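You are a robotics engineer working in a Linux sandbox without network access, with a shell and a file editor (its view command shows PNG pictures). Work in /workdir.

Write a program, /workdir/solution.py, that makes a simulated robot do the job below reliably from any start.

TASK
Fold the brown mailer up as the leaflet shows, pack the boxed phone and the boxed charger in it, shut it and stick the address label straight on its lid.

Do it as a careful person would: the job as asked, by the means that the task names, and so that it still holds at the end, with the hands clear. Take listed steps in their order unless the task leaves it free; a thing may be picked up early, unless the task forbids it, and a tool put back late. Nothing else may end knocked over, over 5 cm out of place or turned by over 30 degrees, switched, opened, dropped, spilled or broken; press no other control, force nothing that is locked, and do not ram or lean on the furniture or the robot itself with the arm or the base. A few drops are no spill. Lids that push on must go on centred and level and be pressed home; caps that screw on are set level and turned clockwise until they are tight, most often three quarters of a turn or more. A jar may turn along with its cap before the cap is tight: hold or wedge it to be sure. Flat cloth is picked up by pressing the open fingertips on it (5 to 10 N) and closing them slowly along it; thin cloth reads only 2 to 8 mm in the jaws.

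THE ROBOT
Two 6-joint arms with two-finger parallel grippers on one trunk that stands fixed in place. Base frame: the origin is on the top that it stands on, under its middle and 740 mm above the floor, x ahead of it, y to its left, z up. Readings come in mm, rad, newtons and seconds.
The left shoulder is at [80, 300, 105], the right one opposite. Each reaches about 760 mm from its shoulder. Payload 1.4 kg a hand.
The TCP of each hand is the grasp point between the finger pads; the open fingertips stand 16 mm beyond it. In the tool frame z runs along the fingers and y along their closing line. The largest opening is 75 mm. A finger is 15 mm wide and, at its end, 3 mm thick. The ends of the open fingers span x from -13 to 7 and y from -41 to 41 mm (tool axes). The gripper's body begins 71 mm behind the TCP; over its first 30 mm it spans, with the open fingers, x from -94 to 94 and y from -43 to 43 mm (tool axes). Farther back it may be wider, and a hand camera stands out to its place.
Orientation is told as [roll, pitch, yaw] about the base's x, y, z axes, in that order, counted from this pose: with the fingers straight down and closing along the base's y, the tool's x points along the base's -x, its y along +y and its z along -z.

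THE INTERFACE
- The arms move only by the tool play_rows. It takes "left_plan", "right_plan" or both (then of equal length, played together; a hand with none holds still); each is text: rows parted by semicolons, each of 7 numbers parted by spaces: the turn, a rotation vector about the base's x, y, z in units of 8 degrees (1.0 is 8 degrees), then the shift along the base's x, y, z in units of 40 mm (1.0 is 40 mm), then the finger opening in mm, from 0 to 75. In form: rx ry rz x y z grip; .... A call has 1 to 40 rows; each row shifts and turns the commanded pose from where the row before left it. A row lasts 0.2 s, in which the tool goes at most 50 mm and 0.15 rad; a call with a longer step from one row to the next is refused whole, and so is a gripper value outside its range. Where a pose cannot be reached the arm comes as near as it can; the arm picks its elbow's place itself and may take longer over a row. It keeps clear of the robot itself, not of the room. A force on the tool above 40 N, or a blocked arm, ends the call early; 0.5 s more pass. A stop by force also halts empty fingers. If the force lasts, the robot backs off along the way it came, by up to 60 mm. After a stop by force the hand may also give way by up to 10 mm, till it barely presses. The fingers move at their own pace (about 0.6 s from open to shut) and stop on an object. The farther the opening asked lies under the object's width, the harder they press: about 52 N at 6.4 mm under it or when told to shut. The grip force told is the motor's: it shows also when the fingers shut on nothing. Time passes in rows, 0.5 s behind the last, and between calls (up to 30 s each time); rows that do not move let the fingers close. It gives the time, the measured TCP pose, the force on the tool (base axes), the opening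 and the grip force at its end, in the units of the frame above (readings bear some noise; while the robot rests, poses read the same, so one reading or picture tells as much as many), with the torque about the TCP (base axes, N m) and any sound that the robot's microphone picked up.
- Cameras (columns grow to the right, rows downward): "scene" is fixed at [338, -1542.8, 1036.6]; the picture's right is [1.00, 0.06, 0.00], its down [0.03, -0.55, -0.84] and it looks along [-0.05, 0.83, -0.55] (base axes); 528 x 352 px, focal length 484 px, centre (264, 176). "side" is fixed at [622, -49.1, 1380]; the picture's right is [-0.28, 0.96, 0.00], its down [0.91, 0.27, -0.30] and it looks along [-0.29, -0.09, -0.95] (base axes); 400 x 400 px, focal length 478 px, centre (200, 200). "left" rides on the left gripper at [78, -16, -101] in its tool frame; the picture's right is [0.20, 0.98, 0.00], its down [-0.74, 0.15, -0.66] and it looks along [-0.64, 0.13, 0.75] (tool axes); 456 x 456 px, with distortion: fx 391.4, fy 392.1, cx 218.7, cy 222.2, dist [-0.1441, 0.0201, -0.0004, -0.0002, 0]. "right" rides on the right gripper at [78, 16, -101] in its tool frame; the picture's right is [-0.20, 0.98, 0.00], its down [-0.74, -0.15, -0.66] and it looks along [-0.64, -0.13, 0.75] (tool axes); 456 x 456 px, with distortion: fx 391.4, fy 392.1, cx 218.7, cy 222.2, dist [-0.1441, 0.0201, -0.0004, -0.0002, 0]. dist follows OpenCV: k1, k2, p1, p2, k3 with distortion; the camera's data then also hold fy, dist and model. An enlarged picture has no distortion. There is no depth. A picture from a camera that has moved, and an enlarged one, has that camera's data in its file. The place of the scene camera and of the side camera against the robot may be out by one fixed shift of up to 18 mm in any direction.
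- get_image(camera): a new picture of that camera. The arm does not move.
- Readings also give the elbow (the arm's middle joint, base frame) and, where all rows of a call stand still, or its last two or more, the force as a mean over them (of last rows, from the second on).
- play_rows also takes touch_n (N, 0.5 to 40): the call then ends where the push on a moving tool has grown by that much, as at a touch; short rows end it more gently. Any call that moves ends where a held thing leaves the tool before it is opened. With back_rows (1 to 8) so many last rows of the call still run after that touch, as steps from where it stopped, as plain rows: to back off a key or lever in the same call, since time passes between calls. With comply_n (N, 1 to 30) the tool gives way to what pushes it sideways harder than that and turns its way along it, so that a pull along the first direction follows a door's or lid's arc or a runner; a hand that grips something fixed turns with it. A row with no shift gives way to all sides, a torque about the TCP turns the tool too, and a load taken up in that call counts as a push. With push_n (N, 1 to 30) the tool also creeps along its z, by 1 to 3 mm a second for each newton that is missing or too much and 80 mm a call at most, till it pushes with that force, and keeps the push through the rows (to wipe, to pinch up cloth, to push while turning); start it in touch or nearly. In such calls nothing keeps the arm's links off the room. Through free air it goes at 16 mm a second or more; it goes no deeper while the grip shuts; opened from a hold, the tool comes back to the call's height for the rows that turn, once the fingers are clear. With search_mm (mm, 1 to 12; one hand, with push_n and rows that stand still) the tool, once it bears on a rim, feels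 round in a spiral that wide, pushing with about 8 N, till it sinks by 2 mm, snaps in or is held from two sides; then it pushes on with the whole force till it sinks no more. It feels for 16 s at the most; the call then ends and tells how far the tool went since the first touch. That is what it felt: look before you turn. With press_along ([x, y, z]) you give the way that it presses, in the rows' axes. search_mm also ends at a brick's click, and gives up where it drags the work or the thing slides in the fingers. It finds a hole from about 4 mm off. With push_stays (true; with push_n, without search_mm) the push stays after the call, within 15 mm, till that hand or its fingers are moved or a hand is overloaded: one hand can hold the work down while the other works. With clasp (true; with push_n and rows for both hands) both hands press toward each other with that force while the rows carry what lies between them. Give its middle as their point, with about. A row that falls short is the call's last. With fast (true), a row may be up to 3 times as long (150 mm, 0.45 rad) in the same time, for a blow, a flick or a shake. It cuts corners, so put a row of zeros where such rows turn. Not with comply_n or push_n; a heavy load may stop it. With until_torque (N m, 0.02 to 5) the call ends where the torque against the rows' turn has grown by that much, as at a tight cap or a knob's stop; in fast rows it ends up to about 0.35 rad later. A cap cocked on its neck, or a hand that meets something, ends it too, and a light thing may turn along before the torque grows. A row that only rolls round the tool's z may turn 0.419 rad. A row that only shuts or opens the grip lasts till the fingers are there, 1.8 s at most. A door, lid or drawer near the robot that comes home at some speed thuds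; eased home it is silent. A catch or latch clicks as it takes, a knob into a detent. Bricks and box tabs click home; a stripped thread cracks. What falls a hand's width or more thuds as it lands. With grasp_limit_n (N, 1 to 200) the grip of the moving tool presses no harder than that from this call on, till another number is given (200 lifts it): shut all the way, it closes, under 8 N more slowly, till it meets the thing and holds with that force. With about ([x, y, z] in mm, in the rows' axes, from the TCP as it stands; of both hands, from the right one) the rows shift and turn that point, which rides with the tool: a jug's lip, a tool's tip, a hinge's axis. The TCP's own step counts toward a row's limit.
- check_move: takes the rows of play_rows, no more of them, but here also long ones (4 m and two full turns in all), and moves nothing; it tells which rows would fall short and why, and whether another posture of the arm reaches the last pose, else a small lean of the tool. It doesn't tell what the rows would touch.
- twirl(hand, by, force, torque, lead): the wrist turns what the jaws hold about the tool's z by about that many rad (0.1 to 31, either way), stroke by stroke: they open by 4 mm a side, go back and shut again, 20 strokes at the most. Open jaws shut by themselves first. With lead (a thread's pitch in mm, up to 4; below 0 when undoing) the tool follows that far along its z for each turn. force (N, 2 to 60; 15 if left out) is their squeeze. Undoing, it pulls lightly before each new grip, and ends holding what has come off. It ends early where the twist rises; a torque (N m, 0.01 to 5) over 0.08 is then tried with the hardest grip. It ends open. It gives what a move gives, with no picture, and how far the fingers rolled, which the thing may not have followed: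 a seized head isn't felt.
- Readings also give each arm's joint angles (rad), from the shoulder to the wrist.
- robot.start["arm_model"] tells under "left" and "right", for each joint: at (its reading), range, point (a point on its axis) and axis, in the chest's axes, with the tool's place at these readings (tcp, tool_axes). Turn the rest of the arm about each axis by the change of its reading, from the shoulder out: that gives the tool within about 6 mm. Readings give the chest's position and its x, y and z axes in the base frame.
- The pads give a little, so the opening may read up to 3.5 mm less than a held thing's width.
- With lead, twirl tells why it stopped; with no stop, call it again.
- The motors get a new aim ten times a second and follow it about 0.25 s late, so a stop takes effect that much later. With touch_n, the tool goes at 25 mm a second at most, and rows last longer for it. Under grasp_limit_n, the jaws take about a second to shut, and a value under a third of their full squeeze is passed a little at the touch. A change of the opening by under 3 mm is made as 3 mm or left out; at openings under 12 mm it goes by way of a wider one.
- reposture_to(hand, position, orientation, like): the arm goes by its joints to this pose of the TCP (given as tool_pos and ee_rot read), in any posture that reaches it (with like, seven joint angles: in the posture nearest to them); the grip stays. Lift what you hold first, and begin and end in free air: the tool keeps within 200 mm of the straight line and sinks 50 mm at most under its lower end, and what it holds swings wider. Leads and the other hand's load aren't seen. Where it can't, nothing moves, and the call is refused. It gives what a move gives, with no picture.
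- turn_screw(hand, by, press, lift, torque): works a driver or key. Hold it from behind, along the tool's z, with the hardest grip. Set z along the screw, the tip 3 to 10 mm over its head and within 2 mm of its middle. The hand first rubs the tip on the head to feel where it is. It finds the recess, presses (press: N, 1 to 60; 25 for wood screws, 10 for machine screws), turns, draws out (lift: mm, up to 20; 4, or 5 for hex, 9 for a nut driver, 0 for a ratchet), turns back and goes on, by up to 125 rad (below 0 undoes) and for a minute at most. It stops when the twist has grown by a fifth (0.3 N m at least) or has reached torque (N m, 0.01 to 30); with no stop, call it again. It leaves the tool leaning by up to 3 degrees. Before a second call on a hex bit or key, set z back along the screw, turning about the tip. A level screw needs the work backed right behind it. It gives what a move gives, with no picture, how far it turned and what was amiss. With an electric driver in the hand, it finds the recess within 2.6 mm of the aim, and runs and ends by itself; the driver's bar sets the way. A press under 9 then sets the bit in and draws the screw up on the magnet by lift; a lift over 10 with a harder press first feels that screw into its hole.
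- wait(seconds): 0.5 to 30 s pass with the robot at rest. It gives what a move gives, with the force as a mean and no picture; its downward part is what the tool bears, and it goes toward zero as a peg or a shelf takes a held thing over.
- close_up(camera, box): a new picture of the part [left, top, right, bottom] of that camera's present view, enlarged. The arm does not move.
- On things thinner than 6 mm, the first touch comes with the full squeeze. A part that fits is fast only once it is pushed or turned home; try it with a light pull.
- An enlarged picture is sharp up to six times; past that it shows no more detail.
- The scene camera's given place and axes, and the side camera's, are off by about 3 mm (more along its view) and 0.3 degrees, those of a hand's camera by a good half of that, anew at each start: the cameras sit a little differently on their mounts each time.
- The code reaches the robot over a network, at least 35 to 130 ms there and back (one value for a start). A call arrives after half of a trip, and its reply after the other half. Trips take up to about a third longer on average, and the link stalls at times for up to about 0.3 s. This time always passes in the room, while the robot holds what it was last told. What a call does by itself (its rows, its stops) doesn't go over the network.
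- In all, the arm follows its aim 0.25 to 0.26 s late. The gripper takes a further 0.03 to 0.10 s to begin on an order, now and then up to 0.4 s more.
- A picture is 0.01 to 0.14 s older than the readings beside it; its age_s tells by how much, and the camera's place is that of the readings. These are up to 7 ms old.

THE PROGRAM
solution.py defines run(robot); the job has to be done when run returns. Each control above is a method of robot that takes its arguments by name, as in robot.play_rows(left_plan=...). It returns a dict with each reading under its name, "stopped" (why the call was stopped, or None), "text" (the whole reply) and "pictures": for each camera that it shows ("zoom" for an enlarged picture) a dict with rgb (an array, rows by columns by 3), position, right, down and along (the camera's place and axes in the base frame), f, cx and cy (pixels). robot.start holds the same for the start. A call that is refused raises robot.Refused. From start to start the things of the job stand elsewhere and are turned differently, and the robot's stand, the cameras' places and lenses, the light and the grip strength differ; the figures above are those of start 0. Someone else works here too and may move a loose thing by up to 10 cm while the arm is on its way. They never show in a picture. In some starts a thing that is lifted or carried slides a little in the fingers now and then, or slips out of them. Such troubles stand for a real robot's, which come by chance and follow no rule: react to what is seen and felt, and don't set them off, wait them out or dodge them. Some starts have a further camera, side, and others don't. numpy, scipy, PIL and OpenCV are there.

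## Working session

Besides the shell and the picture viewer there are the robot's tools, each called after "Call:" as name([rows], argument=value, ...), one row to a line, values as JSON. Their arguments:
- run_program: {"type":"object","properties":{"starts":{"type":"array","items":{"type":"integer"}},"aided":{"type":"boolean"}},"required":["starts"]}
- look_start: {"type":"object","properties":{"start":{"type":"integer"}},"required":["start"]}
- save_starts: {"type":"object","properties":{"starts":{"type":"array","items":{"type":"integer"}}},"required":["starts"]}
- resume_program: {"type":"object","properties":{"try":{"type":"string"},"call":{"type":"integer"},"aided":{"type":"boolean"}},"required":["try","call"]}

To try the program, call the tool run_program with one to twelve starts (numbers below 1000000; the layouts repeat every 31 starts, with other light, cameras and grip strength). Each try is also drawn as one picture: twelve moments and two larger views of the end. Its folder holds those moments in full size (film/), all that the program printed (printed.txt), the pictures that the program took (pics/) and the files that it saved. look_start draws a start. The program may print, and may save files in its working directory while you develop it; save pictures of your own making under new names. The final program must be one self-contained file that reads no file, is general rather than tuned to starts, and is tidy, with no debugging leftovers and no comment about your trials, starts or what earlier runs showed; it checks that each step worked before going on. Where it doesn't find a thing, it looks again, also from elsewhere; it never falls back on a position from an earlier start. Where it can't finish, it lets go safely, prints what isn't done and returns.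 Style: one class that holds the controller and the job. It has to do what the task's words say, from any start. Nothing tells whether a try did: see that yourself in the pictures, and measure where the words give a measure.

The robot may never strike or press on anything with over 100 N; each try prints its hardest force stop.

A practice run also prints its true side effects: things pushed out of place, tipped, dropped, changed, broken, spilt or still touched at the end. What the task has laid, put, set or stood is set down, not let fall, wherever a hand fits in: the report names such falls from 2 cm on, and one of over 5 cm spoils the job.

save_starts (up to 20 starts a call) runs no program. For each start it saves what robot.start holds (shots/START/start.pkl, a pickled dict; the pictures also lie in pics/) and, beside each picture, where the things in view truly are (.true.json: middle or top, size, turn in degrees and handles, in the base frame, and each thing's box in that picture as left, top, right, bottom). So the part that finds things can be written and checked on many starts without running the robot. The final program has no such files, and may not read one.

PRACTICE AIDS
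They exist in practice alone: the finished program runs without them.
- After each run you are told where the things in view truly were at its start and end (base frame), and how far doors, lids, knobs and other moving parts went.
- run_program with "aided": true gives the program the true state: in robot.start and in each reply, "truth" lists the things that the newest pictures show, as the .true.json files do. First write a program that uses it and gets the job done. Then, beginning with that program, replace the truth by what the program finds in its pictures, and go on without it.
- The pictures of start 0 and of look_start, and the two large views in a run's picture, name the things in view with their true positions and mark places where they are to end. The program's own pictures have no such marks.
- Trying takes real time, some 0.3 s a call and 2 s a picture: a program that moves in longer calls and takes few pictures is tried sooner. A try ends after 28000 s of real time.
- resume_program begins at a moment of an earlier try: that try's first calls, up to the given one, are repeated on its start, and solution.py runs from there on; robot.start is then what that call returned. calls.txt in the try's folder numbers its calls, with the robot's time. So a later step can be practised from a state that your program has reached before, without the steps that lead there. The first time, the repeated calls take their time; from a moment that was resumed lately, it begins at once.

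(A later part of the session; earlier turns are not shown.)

Call:
run_program(starts=[0,1,2,5], aided=true)

```text
start 0: the program ran to its end; ended at 295 s after 130 calls; force stops 0; side effects: none; picture: runs/065_start0/film.png
truly, at the start (base frame, mm): brown mailer middle [233.0, -131.0, 2.0], turned 70.0 degrees; boxed phone middle [309.0, -468.0, 9.0], turned 90.0 degrees; brown mailer inside top [229.0, -130.0, 3.0], turned 70.0 degrees; boxed charger middle [186.0, -474.0, 10.0], turned -100.0 degrees; address label middle [240.0, 216.0, 75.0], turned 83.0 degrees; brown mailer left front ear middle [278.0, -291.0, 2.0], turned to -0.0 degrees (shut 90.0, open 0.0); brown mailer front wall middle [325.0, -164.0, 2.0], turned to 0.0 degrees (shut 90.0, open 0.0); label feeder middle [202.0, 221.0, 38.0], turned 83.0 degrees; brown mailer left outer wall middle [185.0, -263.0, 2.0], turned to 0.0 degrees (shut 90.0, open 0.0); brown mailer left wall top middle [174.0, -296.0, 2.0], turned to 0.0 degrees (shut 90.0, open 0.0); brown mailer left inner wall middle [162.0, -328.0, 2.0], turned to 0.0 degrees (shut 90.0, open 0.0); brown mailer right inner wall middle [303.0, 66.0, 2.0], turned to 0.0 degrees (shut 90.0, open 0.0); brown mailer right front ear middle [369.0, -37.0, 2.0], turned to -0.0 degrees (shut 90.0, open 0.0); brown mailer right wall top middle [291.0, 34.0, 2.0], turned to 0.0 degrees (shut 90.0, open 0.0); brown mailer left back ear middle [96.0, -225.0, 2.0], turned to 0.0 degrees (shut 90.0, open 0.0); brown mailer right outer wall middle [280.0, 1.0, 2.0], turned to 0.0 degrees (shut 90.0, open 0.0)
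truly, at the end (base frame, mm): brown mailer middle [293.0, -276.0, 2.0], turned -17.0 degrees; boxed phone middle [309.0, -468.0, 9.0], turned 90.0 degrees; brown mailer inside top [294.0, -272.0, 3.0], turned -17.0 degrees; boxed charger middle [186.0, -474.0, 10.0], turned -100.0 degrees; address label middle [240.0, 216.0, 75.0], turned 83.0 degrees; brown mailer back wall middle [320.0, -188.0, 20.0], turned to 36.7 degrees (shut 90.0, open 0.0); brown mailer lid middle [325.0, -172.0, 104.0], turned to 60.5 degrees (shut 90.0, open 0.0); brown mailer front wall middle [268.0, -356.0, 27.0], turned to 54.8 degrees (shut 90.0, open 0.0); brown mailer right lid wing middle [440.0, -207.0, 105.0], turned to 0.4 degrees (shut 90.0, open 0.0); brown mailer right back ear middle [448.0, -229.0, 20.0], turned to -0.1 degrees (shut 90.0, open 0.0); brown mailer right outer wall middle [426.0, -317.0, 1.0], turned to -0.2 degrees (shut 90.0, open 0.0); brown mailer tuck flap middle [321.0, -183.0, 196.0], turned to 1.0 degrees (shut 90.0, open 0.0); brown mailer left lid wing middle [210.0, -136.0, 105.0], turned to 0.1 degrees (shut 90.0, open 0.0); brown mailer right front ear middle [396.0, -396.0, 26.0], turned to -0.0 degrees (shut 90.0, open 0.0); brown mailer left back ear middle [191.0, -149.0, 20.0], turned to -0.1 degrees (shut 90.0, open 0.0); brown mailer left outer wall middle [159.0, -234.0, 2.0], turned to 0.3 degrees (shut 90.0, open 0.0)
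truly, parts that move: brown mailer left front ear turns from 90 (shut) to 0 (open) degrees: -0 at the start, -0 to -0 on the way, -0 at the end; brown mailer front wall turns from 90 (shut) to 0 (open) degrees: 0 at the start, 0 to 104.8 on the way, 54.8 at the end; brown mailer left outer wall turns from 90 (shut) to 0 (open) degrees: 0 at the start, -7.9 to 0.8 on the way, 0.3 at the end; brown mailer left wall top turns from 90 (shut) to 0 (open) degrees: 0 at the start, 0 to 0 on the way, -0 at the end; brown mailer left inner wall turns from 90 (shut) to 0 (open) degrees: 0 at the start, 0 to 0 on the way, 0 at the end; brown mailer right inner wall turns from 90 (shut) to 0 (open) degrees: 0 at the start, 0 to 0 on the way, -0 at the end; brown mailer right front ear turns from 90 (shut) to 0 (open) degrees: -0 at the start, -0 to -0 on the way, -0 at the end; brown mailer right wall top turns from 90 (shut) to 0 (open) degrees: 0 at the start, -0.1 to 0 on the way, -0.1 at the end

start 1: the program ran to its end; ended at 233 s after 96 calls; force stops 0; side effects: none; picture: runs/065_start1/film.png
truly, at the start (base frame, mm): brown mailer middle [293.0, -226.0, 2.0], turned 91.0 degrees; boxed phone middle [299.0, -630.0, 9.0], turned 112.0 degrees; brown mailer inside top [289.0, -226.0, 3.0], turned 91.0 degrees; boxed charger middle [157.0, -593.0, 10.0], turned 177.0 degrees; address label middle [287.0, 117.0, 75.0], turned 102.0 degrees; brown mailer left front ear middle [392.0, -358.0, 2.0], turned to -0.0 degrees (shut 90.0, open 0.0); brown mailer front wall middle [390.0, -224.0, 2.0], turned to 0.0 degrees (shut 90.0, open 0.0); brown mailer left outer wall middle [296.0, -366.0, 2.0], turned to -0.0 degrees (shut 90.0, open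 0.0); brown mailer left wall top middle [297.0, -401.0, 2.0], turned to 0.0 degrees (shut 90.0, open 0.0); brown mailer left inner wall middle [297.0, -435.0, 2.0], turned to 0.0 degrees (shut 90.0, open 0.0); brown mailer right front ear middle [386.0, -89.0, 2.0], turned to 0.0 degrees (shut 90.0, open 0.0); brown mailer left back ear middle [199.0, -363.0, 2.0], turned to 0.0 degrees (shut 90.0, open 0.0); brown mailer back wall middle [194.0, -228.0, 2.0], turned to 0.0 degrees (shut 90.0, open 0.0); label feeder middle [250.0, 109.0, 38.0], turned 102.0 degrees; brown mailer right outer wall middle [289.0, -86.0, 2.0], turned to 0.0 degrees (shut 90.0, open 0.0); brown mailer right wall top middle [288.0, -51.0, 2.0], turned to 0.0 degrees (shut 90.0, open 0.0)
truly, at the end (base frame, mm): brown mailer middle [355.0, -233.0, 2.0], turned 94.0 degrees; boxed phone middle [299.0, -630.0, 9.0], turned 112.0 degrees; brown mailer inside top [351.0, -233.0, 3.0], turned 94.0 degrees; boxed charger middle [157.0, -593.0, 10.0], turned 177.0 degrees; address label middle [287.0, 117.0, 75.0], turned 102.0 degrees; label feeder middle [250.0, 109.0, 38.0], turned 102.0 degrees; brown mailer right back ear middle [248.0, -106.0, 2.0], turned to 0.0 degrees (shut 90.0, open 0.0); brown mailer right lid wing middle [150.0, -128.0, 2.0], turned to 0.1 degrees (shut 90.0, open 0.0); brown mailer right inner wall middle [339.0, -25.0, 2.0], turned to -0.0 degrees (shut 90.0, open 0.0); brown mailer right wall top middle [342.0, -59.0, 2.0], turned to 0.0 degrees (shut 90.0, open 0.0); brown mailer right outer wall middle [344.0, -94.0, 2.0], turned to -0.0 degrees (shut 90.0, open 0.0); orange t-shirt middle [-121.0, -644.0, 53.0], its own corners (two of the hem, then the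 upper outer ends) [[-213.0, -616.0, 2.0], [-167.0, -633.0, 1.0], [-211.0, -707.0, 15.0], [-199.0, -689.0, 5.0]], the middle of its top edge [-99.0, -644.0, 94.0], 11% lying open; brown mailer back wall middle [257.0, -241.0, 2.0], turned to -0.0 degrees (shut 90.0, open 0.0); brown mailer lid middle [161.0, -248.0, 2.0], turned to 0.0 degrees (shut 90.0, open 0.0); brown mailer right front ear middle [441.0, -91.0, 2.0], turned to 0.0 degrees (shut 90.0, open 0.0); brown mailer left lid wing middle [168.0, -368.0, 2.0], turned to 0.1 degrees (shut 90.0, open 0.0)
truly, parts that move: brown mailer left front ear turns from 90 (shut) to 0 (open) degrees: -0 at the start, -0 to -0 on the way, 0 at the end; brown mailer front wall turns from 90 (shut) to 0 (open) degrees: 0 at the start, 0 to 0 on the way, 0 at the end; brown mailer left outer wall turns from 90 (shut) to 0 (open) degrees: -0 at the start, -0 to -0 on the way, 0 at the end; brown mailer left wall top turns from 90 (shut) to 0 (open) degrees: 0 at the start, 0 to 0 on the way, 0 at the end; brown mailer left inner wall turns from 90 (shut) to 0 (open) degrees: 0 at the start, 0 to 0 on the way, 0 at the end; brown mailer right front ear turns from 90 (shut) to 0 (open) degrees: 0 at the start, 0 to 0 on the way, 0 at the end; brown mailer left back ear turns from 90 (shut) to 0 (open) degrees: 0 at the start, 0 to 0.1 on the way, 0.1 at the end; brown mailer back wall turns from 90 (shut) to 0 (open) degrees: 0 at the start, 0 to 0 on the way, -0 at the end

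start 2: the program ran to its end; ended at 783 s after 393 calls; force stops 0; side effects: none; picture: runs/065_start2/film.png
truly, at the start (base frame, mm): brown mailer middle [251.0, -228.0, 2.0], turned 119.0 degrees; boxed phone middle [312.0, -614.0, 9.0], turned -166.0 degrees; brown mailer inside top [247.0, -230.0, 3.0], turned 119.0 degrees; boxed charger middle [173.0, -538.0, 10.0], turned 15.0 degrees; address label middle [240.0, 167.0, 75.0], turned 74.0 degrees; brown mailer left front ear middle [401.0, -298.0, 2.0], turned to -0.0 degrees (shut 90.0, open 0.0); brown mailer left outer wall middle [319.0, -350.0, 2.0], turned to 0.0 degrees (shut 90.0, open 0.0); brown mailer left wall top middle [336.0, -380.0, 2.0], turned to 0.0 degrees (shut 90.0, open 0.0); brown mailer left inner wall middle [353.0, -410.0, 2.0], turned to 0.0 degrees (shut 90.0, open 0.0); brown mailer front wall middle [336.0, -180.0, 2.0], turned to 0.0 degrees (shut 90.0, open 0.0); brown mailer left back ear middle [232.0, -393.0, 2.0], turned to 0.0 degrees (shut 90.0, open 0.0); label feeder middle [204.0, 177.0, 38.0], turned 74.0 degrees; brown mailer back wall middle [165.0, -276.0, 2.0], turned to -0.0 degrees (shut 90.0, open 0.0); brown mailer right front ear middle [269.0, -63.0, 2.0], turned to -0.0 degrees (shut 90.0, open 0.0); brown mailer right outer wall middle [182.0, -105.0, 2.0], turned to 0.0 degrees (shut 90.0, open 0.0); brown mailer left lid wing middle [138.0, -429.0, 2.0], turned to 0.0 degrees (shut 90.0, open 0.0)
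truly, at the end (base frame, mm): brown mailer middle [305.0, -112.0, 2.0], turned 143.0 degrees; boxed phone middle [312.0, -614.0, 9.0], turned -166.0 degrees; brown mailer inside top [303.0, -115.0, 3.0], turned 143.0 degrees; boxed charger middle [173.0, -538.0, 10.0], turned 15.0 degrees; address label middle [240.0, 167.0, 75.0], turned 74.0 degrees; brown mailer left lid wing middle [346.0, -259.0, 128.0], turned to 0.0 degrees (shut 90.0, open 0.0); label feeder middle [204.0, 177.0, 38.0], turned 74.0 degrees; brown mailer tuck flap middle [233.0, -209.0, 214.0], turned to -1.0 degrees (shut 90.0, open 0.0); brown mailer lid middle [250.0, -187.0, 126.0], turned to -11.4 degrees (shut 90.0, open 0.0); brown mailer left back ear middle [357.0, -259.0, 30.0], turned to -34.6 degrees (shut 90.0, open 0.0); brown mailer right front ear middle [243.0, -20.0, 32.0], turned to 89.5 degrees (shut 90.0, open 0.0); brown mailer front wall middle [346.0, -59.0, 33.0], turned to 89.4 degrees (shut 90.0, open 0.0); brown mailer right inner wall middle [211.0, -41.0, 68.0], turned to 71.8 degrees (shut 90.0, open 0.0); brown mailer right wall top middle [187.0, -24.0, 54.0], turned to 37.5 degrees (shut 90.0, open 0.0); brown mailer right outer wall middle [203.0, -35.0, 26.0], turned to 51.6 degrees (shut 90.0, open 0.0); brown mailer left inner wall middle [473.0, -238.0, 2.0], turned to -0.1 degrees (shut 90.0, open 0.0)
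truly, parts that move: brown mailer left front ear turns from 90 (shut) to 0 (open) degrees: -0 at the start, -68.2 to -0 on the way, -30.5 at the end; brown mailer left outer wall turns from 90 (shut) to 0 (open) degrees: 0 at the start, 0 to 0.8 on the way, 0.5 at the end; brown mailer left wall top turns from 90 (shut) to 0 (open) degrees: 0 at the start, -0.1 to 0 on the way, -0.1 at the end; brown mailer left inner wall turns from 90 (shut) to 0 (open) degrees: 0 at the start, -0.1 to 0 on the way, -0.1 at the end; brown mailer front wall turns from 90 (shut) to 0 (open) degrees: 0 at the start, 0 to 157.9 on the way, 89.4 at the end; brown mailer left back ear turns from 90 (shut) to 0 (open) degrees: 0 at the start, -62.8 to 0.1 on the way, -34.6 at the end; brown mailer back wall turns from 90 (shut) to 0 (open) degrees: -0 at the start, -0 to 156.3 on the way, 83.8 at the end; brown mailer right front ear turns from 90 (shut) to 0 (open) degrees: -0 at the start, -68.2 to 151.5 on the way, 89.5 at the end

start 5: the program ran to its end; ended at 218 s after 90 calls; force stops 0; side effects: none; picture: runs/065_start5/film.png
truly, at the start (base frame, mm): brown mailer middle [312.0, -187.0, 2.0], turned 82.0 degrees; boxed phone middle [280.0, -626.0, 9.0], turned 62.0 degrees; brown mailer inside top [308.0, -186.0, 3.0], turned 82.0 degrees; boxed charger middle [134.0, -594.0, 10.0], turned 91.0 degrees; address label middle [258.0, 169.0, 75.0], turned 84.0 degrees; brown mailer left front ear middle [389.0, -334.0, 2.0], turned to 0.0 degrees (shut 90.0, open 0.0); brown mailer front wall middle [409.0, -201.0, 2.0], turned to 0.0 degrees (shut 90.0, open 0.0); brown mailer left outer wall middle [293.0, -326.0, 2.0], turned to 0.0 degrees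 (shut 90.0, open 0.0); brown mailer left wall top middle [288.0, -360.0, 2.0], turned to 0.0 degrees (shut 90.0, open 0.0); brown mailer left inner wall middle [283.0, -394.0, 2.0], turned to 0.0 degrees (shut 90.0, open 0.0); brown mailer left back ear middle [198.0, -307.0, 2.0], turned to 0.0 degrees (shut 90.0, open 0.0); label feeder middle [220.0, 173.0, 38.0], turned 84.0 degrees; brown mailer back wall middle [215.0, -173.0, 2.0], turned to -0.0 degrees (shut 90.0, open 0.0); brown mailer right front ear middle [427.0, -67.0, 2.0], turned to 0.0 degrees (shut 90.0, open 0.0); brown mailer right outer wall middle [332.0, -48.0, 2.0], turned to 0.0 degrees (shut 90.0, open 0.0); brown mailer right inner wall middle [341.0, 20.0, 2.0], turned to 0.0 degrees (shut 90.0, open 0.0)
truly, at the end (base frame, mm): brown mailer middle [364.0, -223.0, 2.0], turned 85.0 degrees; boxed phone middle [280.0, -626.0, 9.0], turned 62.0 degrees; brown mailer inside top [360.0, -222.0, 3.0], turned 85.0 degrees; boxed charger middle [134.0, -594.0, 10.0], turned 91.0 degrees; address label middle [258.0, 169.0, 75.0], turned 84.0 degrees; label feeder middle [220.0, 173.0, 38.0], turned 84.0 degrees; brown mailer right back ear middle [280.0, -80.0, 2.0], turned to 0.1 degrees (shut 90.0, open 0.0); brown mailer right lid wing middle [180.0, -84.0, 2.0], turned to 0.1 degrees (shut 90.0, open 0.0); brown mailer right inner wall middle [383.0, -15.0, 2.0], turned to 0.0 degrees (shut 90.0, open 0.0); brown mailer right wall top middle [380.0, -49.0, 2.0], turned to 0.0 degrees (shut 90.0, open 0.0); brown mailer right outer wall middle [377.0, -83.0, 2.0], turned to 0.0 degrees (shut 90.0, open 0.0); brown mailer left inner wall middle [344.0, -431.0, 2.0], turned to 0.0 degrees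 (shut 90.0, open 0.0); brown mailer lid middle [170.0, -205.0, 2.0], turned to 0.0 degrees (shut 90.0, open 0.0); brown mailer back wall middle [266.0, -214.0, 2.0], turned to 0.0 degrees (shut 90.0, open 0.0); brown mailer left wall top middle [347.0, -397.0, 2.0], turned to 0.0 degrees (shut 90.0, open 0.0); brown mailer left back ear middle [255.0, -348.0, 2.0], turned to 0.1 degrees (shut 90.0, open 0.0)
truly, parts that move: brown mailer left front ear turns from 90 (shut) to 0 (open) degrees: 0 at the start, 0 to 0 on the way, 0 at the end; brown mailer front wall turns from 90 (shut) to 0 (open) degrees: 0 at the start, 0 to 0 on the way, 0 at the end; brown mailer left outer wall turns from 90 (shut) to 0 (open) degrees: 0 at the start, 0 to 0.1 on the way, 0 at the end; brown mailer left wall top turns from 90 (shut) to 0 (open) degrees: 0 at the start, 0 to 0 on the way, 0 at the end; brown mailer left inner wall turns from 90 (shut) to 0 (open) degrees: 0 at the start, 0 to 0 on the way, 0 at the end; brown mailer left back ear turns from 90 (shut) to 0 (open) degrees: 0 at the start, 0 to 0.1 on the way, 0.1 at the end; brown mailer back wall turns from 90 (shut) to 0 (open) degrees: -0 at the start, -0 to -0 on the way, 0 at the end; brown mailer right front ear turns from 90 (shut) to 0 (open) degrees: 0 at the start, 0 to 0 on the way, 0 at the end
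```

```bash
cd /workdir && for k in 0 1 5 2; do echo "--- $k"; cut -c1-210 runs/065_start$k/log.txt | grep -v "^#.*stop[0-9]" | head -60; done
```

```text
--- 0
  T#43 74s survey [ 233. -131.  -20.] err [-1.   0.6  0.1] 
  edge 414 wall 537 phone [-1.9  2.2  0.2] charger [ 1.  -0.8  2.4] label [ 0.   1.5 -0.7]
== 1 raise the front wall #44 88s
#44 88s carry r [-40.   0.   8.] to [ 323. -131.  -30.]
  T#57 120s  [ 308. -136.  -22.] err [12.8  3.2 -8.1] 
#57 120s do r cost 1.0/0.8 hold [-20.  23.   7.]
  T#65 142s  [ 307. -139.  -22.] err [1. 3. 0.] front=105(-105)
  T#72 154s  [ 307. -139.  -22.] err [1. 3. 0.] front=58(+10)
== 2 raise the back wall #73 155s
#73 155s carry r [ 85. -55.  36.] to [ 337. -199. -102.]
  T#83 174s  [ 334. -199. -102.] err [0.9 3.9 1.8] front=58
#83 174s do l cost 0.1/0.0 hold [28. -0.  7.]
  T#93 202s  [ 334. -199. -102.] err [0. 0. 0.] front=58 back=11(-11) lid=111(-111)
   >> #96 218s the right forearm leant on something, up to 29 N
   >> #97 228s the right forearm leant on something, up to 30 N
  T#98 228s  [ 328. -212. -106.] err [ 6. 13.  4.] front=56 back=71(-71) lid=51(-51)
   >> #99 232s the right forearm leant on something, up to 29 N
  T#106 242s  [ 328. -211. -106.] err [ 6. 12.  4.] front=56 back=38(+52) lid=57(-79) be+=0(-38) be-=0(-38)
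#106 242s do l cost 0.1/0.0 hold [28. -0.  7.]
   >> #113 262s the right forearm leant on something, up to 10 N
   >> #114 265s the right forearm leant on something, up to 7 N
   >> #115 266s left hand out of reach, approached as far as the arm can: row 2 (row 2: the arm can't take that pose from this posture; short by 4.0 mm and 0.0 rad) | the right forearm leant on something, up to
   >> #116 267s left hand out of reach, approached as far as the arm can: row 2 (row 2: the arm can't take that pose from this posture; short by 4.0 mm and 0.0 rad) | the right forearm leant on something, up to
   >> #117 268s left hand out of reach, approached as far as the arm can: row 2 (row 2: the arm can't take that pose from this posture; short by 5.0 mm and 0.0 rad) | the right forearm leant on something, up to
   >> #118 268s left hand out of reach, approached as far as the arm can: row 2 (row 2: the arm can't take that pose from this posture; short by 5.0 mm and 0.0 rad) | the right forearm leant on something, up to
   >> #119 270s left hand out of reach, approached as far as the arm can: row 3 (row 3: the arm can't take that pose from this posture; short by 5.0 mm and 0.0 rad) | the right forearm leant on something, up to
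   >> #120 271s left hand out of reach, approached as far as the arm can: row 2 (row 2: the arm can't take that pose from this posture; short by 4.0 mm and 0.0 rad) | the right forearm leant on something, up to
   >> #121 272s left hand out of reach, approached as far as the arm can: row 2 (row 2: the arm can't take that pose from this posture; short by 5.0 mm and 0.0 rad) | the right forearm leant on something, up to
   >> #122 273s left hand out of reach, approached as far as the arm can: row 3 (row 3: the arm can't take that pose from this posture; short by 5.0 mm and 0.0 rad) | the right forearm leant on something, up to
   >> #123 274s left hand out of reach, approached as far as the arm can: row 2 (row 2: the arm can't take that pose from this posture; short by 4.0 mm and 0.0 rad) | the right forearm leant on something, up to
   >> #124 275s left hand out of reach, approached as far as the arm can: row 2 (row 2: the arm can't take that pose from this posture; short by 5.0 mm and 0.0 rad) | the right forearm leant on something, up to
   >> #125 276s left hand out of reach, approached as far as the arm can: row 2 (row 2: the arm can't take that pose from this posture; short by 3.0 mm and 0.0 rad) | the right forearm leant on something, up to
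   >> #126 286s the right forearm leant on something, up to 21 N
  T#127 286s  [ 324. -217. -107.] err [4. 6. 1.] TILT 3 front=56 back=70(-32) lid=53(+4)
   >> #128 289s the right forearm leant on something, up to 21 N
   >> #129 291s the right forearm leant on something, up to 21 N
   >> #130 295s the right forearm leant on something, up to 7 N | stopped in row 16 (left hand): the arm was blocked
EXC RuntimeError('the left arm was stopped on its way') exp:1610>work:1518>carry_out:1608>carry_out:1512>look:1588>look:948>park:698>travel:637>require:300
end #130 295s real 307 cpu 20
--- 1
  T#45 81s survey [ 293. -226.    1.] err [0.8 1.  0.4] 
  edge 418 wall 436 phone [0.2 1.4 0.1] charger [ 2.8  1.1 -0.2] label [ 0.6  0.6 -0.3]
== 1 raise the front wall #46 94s
#46 94s carry r [-40.   0.   8.] to [ 323. -226.   31.]
  T#56 123s  [ 315. -231.    2.] err [ 6.8  4.4 28.6] 
#56 123s carry r [-40.   0.   8.] to [ 330. -231.   32.]
  T#65 149s  [ 325. -235.    2.] err [ 1.7  4.1 30.1] 
#65 149s carry r [-40.   0.   8.] to [ 325. -235.   32.]
  T#76 178s  [ 329. -241.    3.] err [-5.7  7.  28.7] 
#76 178s carry r [-40.   0.   8.] to [ 359. -211.   23.]
  T#86 206s  [ 351. -225.    4.] err [ 5.5 10.  18.4] 
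#86 206s carry r [-40.   0.   8.] to [ 351. -225.   24.]
  T#96 233s  [ 355. -233.    4.] err [-3.8  9.1 20.4] 
EXC RuntimeError('the arms find no way to do it') exp:1610>work:1518>carry_out:1608>carry_out:1508>require:300
end #96 233s real 199 cpu 21
--- 5
  T#42 79s survey [ 312. -187.   -8.] err [1.4 0.9 0. ] 
  edge 423 wall 436 phone [1.4 2.1 1.3] charger [5.5 2.3 2. ] label [ 1.4 -0.3 -0.6]
== 1 raise the front wall #43 92s
#43 92s carry r [-40.   0.   8.] to [ 327. -157.  -28.]
  T#52 119s  [ 336. -167.   -8.] err [ -8.5   7.  -20.5] 
#52 119s carry r [-40.   0.   8.] to [ 336. -167.  -28.]
  T#62 143s  [ 338. -167.   -8.] err [ -6.1  -2.4 -19.6] 
#62 143s carry r [-40.   0.   8.] to [ 353. -167.   22.]
  T#71 167s  [ 353. -174.   -8.] err [-0.6  7.2 29.9] 
#71 167s carry r [-40.   0.   8.] to [ 353. -174.   22.]
  T#80 192s  [ 358. -198.   -6.] err [-4.9 23.2 27.6] 
#80 192s carry r [-40.   0.   8.] to [ 358. -198.   24.]
  T#90 218s  [ 364. -223.   -5.] err [-6.  25.7 28.5] 
EXC RuntimeError('the arms find no way to do it') exp:1610>work:1518>carry_out:1608>carry_out:1508>require:300
end #90 218s real 191 cpu 23
--- 2
  T#46 79s survey [ 251. -228.   29.] err [0.  0.9 0.3] 
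  edge 414 wall 437 phone [-1.4  1.9  0.1] charger [2.8 1.3 2.3] label [ 0.4  1.6 -0.7]
== 1 raise the front wall #47 92s
#47 92s carry l [-40.   0.   8.] to [ 311. -228.   29.]
  T#61 118s  [ 296. -231.   29.] err [15.9 -6.9 -1.1] 
#61 118s do l cost 11.5/1.3 hold [-20. -40.   7.]
  T#69 140s  [ 296. -230.   29.] err [ 0. -1.  0.] front=112(-112)
  T#77 154s  [ 296. -230.   29.] err [ 0. -1.  0.] front=62(+6)
== 2 raise the back wall #78 155s
#78 155s carry r [ 83. -55.  36.] to [ 341. -200. -101.]
  T#87 181s  [ 337. -204. -101.] err [1.3 6.5 0.7] front=62
#87 181s do l cost 0.1/0.0 hold [28. -0.  7.]
  T#96 208s  [ 336. -203. -101.] err [ 1. -1.  0.] front=62 back=16(-16) lid=107(-107)
   >> #98 220s the right forearm leant on something, up to 8 N
   >> #99 223s the right forearm leant on something, up to 9 N
   >> #100 225s the right forearm leant on something, up to 19 N
   >> #101 226s left hand out of reach, approached as far as the arm can: row 3 (row 3: the arm can't take that pose from this posture; short by 4.0 mm and 0.0 rad) | the right forearm leant on something, up to
   >> #102 228s left hand out of reach, approached as far as the arm can: row 2 (row 2: the arm can't take that pose from this posture; short by 5.0 mm and 0.0 rad) | the right forearm leant on something, up to
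   >> #103 228s left hand out of reach, approached as far as the arm can: row 2 (row 2: the arm can't take that pose from this posture; short by 5.0 mm and 0.0 rad) | the right forearm leant on something, up to
   >> #104 229s left hand out of reach, approached as far as the arm can: row 2 (row 2: the arm can't take that pose from this posture; short by 5.0 mm and 0.0 rad) | the right forearm leant on something, up to
   >> #105 230s left hand out of reach, approached as far as the arm can: row 2 (row 2: the arm can't take that pose from this posture; short by 4.0 mm and 0.0 rad) | the right forearm leant on something, up to
   >> #106 231s left hand out of reach, approached as far as the arm can: row 2 (row 2: the arm can't take that pose from this posture; short by 5.0 mm and 0.0 rad) | the right forearm leant on something, up to
   >> #107 242s the right forearm leant on something, up to 23 N
  T#108 242s  [ 328. -215. -101.] err [ 9. 11.  0.] TILT 1 front=61 back=74(-74) lid=50(-50)
   >> #109 245s the right forearm leant on something, up to 29 N
  T#116 255s  [ 321. -247. -102.] err [16. 43.  1.] front=60 back=39(+51) lid=61(-83) be+=0(-38) be-=0(-38)
#116 255s carry r [-40.   0.   8.] to [ 336. -157. -102.]
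  T#127 274s  [ 337. -161. -103.] err [-1.6  3.1  2.1] front=60 back=28(+11) lid=50(+11)
#127 274s do l cost 0.1/0.0 hold [28. -0.  7.]
  T#143 316s  [ 336. -160. -103.] err [ 1. -1.  0.] front=60 back=156(-129) lid=-57(+107) be+=-56(+56) be-=-63(+63)
  T#150 327s  [ 336. -159. -103.] err [ 1. -2.  0.] front=60 back=92 lid=-10(-12) be+=-31(-7) be-=-35
== 3 crease the front wall #151 329s
#151 329s do r cost 0.6/0.0 hold [-22. -25.   7.]
  T#163 363s  [ 345. -152. -104.] err [-9. -7.  1.] front=158(-98) back=91 lid=-10 fe+=-68(+68) be+=-31 fe-=-68(+68) be-=-35
  T#169 376s  [ 338. -153. -103.] err [-2. -6.  0.] front=94 back=90 lid=-9 fe+=-38 be+=-31 fe-=-38 be-=-35
== 4 fold an ear in #170 378s
#170 378s carry r [ 64. -55.  36.] to [ 338. -153. -163.]
  T#180 397s  [ 340. -153. -163.] err [-1.7  0.6 -0.1] front=91 back=89 lid=-9 fe+=-38 be+=-30 fe-=-38 be-=-35
#180 397s do r cost 0.3/0.0 hold [ 10. -40.   7.]
  T#190 431s  [ 340. -153. -163.] err [0. 0. 0.] front=82(+8) back=89 lid=-9 fe+=152(-190) be+=-30 fe-=-38 be-=-35
  T#197 445s  [ 340. -153. -163.] err [0. 0. 0.] front=82(+8) back=89 lid=-9 fe+=90 be+=-30 fe-=-38 be-=-35
== 5 fold an ear in #198 446s
#198 446s do r cost 2.3/0.0 hold [ 10. -40.   7.]
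  T#208 481s  [ 344. -161. -163.] err [-4.  8.  0.] front=82 back=83(+6) lid=-8 fe+=90 be+=150(-180) fe-=-38 be-=-35
  T#215 496s  [ 343. -159. -163.] err [-3.  6.  0.] front=83 back=83(+6) lid=-8 fe+=80(+10) be+=89 fe-=-38 be-=-35
== 6 roll a side wall in #216 497s
#216 497s carry r [ 71. -55.  36.] to [ 328. -159.  -43.]
  T#225 521s  [ 329. -161.  -44.] err [-2.6  4.4  0.5] front=89(-6) back=83 lid=-8 fe+=80 be+=89 fe-=-38 be-=-35
#225 521s do l cost 2.9/1.0 hold [ 10. -40.   7.]
  T#235 545s  [ 328. -162.  -42.] err [ 1.  1. -2.] front=81(+8) back=82 lid=-8 fe+=93(-13) be+=94(-5) o+=91(-91) r+=30(-30) i+=13(-13) fe-=-34(-4) be-=-35
  T#237 546s  [ 328. -162.  -42.] err [ 1.  1. -2.] front=81(+8) back=82 lid=-8 fe+=94(-14) be+=94(-5) o+=91(-91) r+=60(-60) i+=14(-14) fe-=-33(-5) be-=-35
  T#241 549s  [ 321. -162.  -39.] err [ 8.  1. -5.] front=81(+8) back=88(-6) lid=-8 fe+=89(-8) be+=89 o+=86(-86) r+=70(-70) i+=38(-38) fe-=-31(-7) be-=-35
  T#245 553s  [ 313. -165.  -34.] err [ 16.   4. -10.] front=81(+8) back=84 lid=-8 fe+=89(-9) be+=89 w+=38(-38) o+=88(-88) r+=57(-57) i+=91(-91) fe-=-31(-7) be-=-35
  T#249 557s  [ 313. -165.  -34.] err [ 16.   4. -10.] front=82(+7) back=82 lid=-8 fe+=89(-9) be+=89 w+=56(-56) o+=89(-89) r+=56(-56) i+=106(-106) fe-=-31(-7) be-=-35
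  T#253 560s  [ 313. -165.  -34.] err [ 16.   4. -10.] front=82(+6) back=82 lid=-8 fe+=90(-9) be+=90 w+=70(-70) o+=90(-90) r+=59(-59) i+=110(-110) fe-=-31(-7) be-=-35
   >> #254 562s stopped in row 5 (left hand): the held thing left the tool
  T#258 565s  [ 313. -165.  -34.] err [ 16.   4. -10.] front=83(+6) back=83 lid=-8 fe+=90(-10) be+=90 w+=77(-77) o+=90(-90) r+=59(-59) i+=117(-117) fe-=-31(-7) be-=-35
  T#262 568s  [ 316. -163.  -35.] err [13.  2. -9.] front=83(+6) back=83 lid=-8 fe+=90(-10) be+=90 w+=83(-83) o+=90(-90) r+=60(-60) i+=119(-119) fe-=-31(-7) be-=-35
   >> #268 578s left hand out of reach, approached as far as the arm can: row 1 (row 1: the arm can't take that pose from this posture; short by 0.0 mm and 0.052 rad)
   >> #278 599s left hand out of reach, approached as far as the arm can: row 1 (row 1: the arm can't take that pose from this posture; short by 0.0 mm and 0.07 rad)
```

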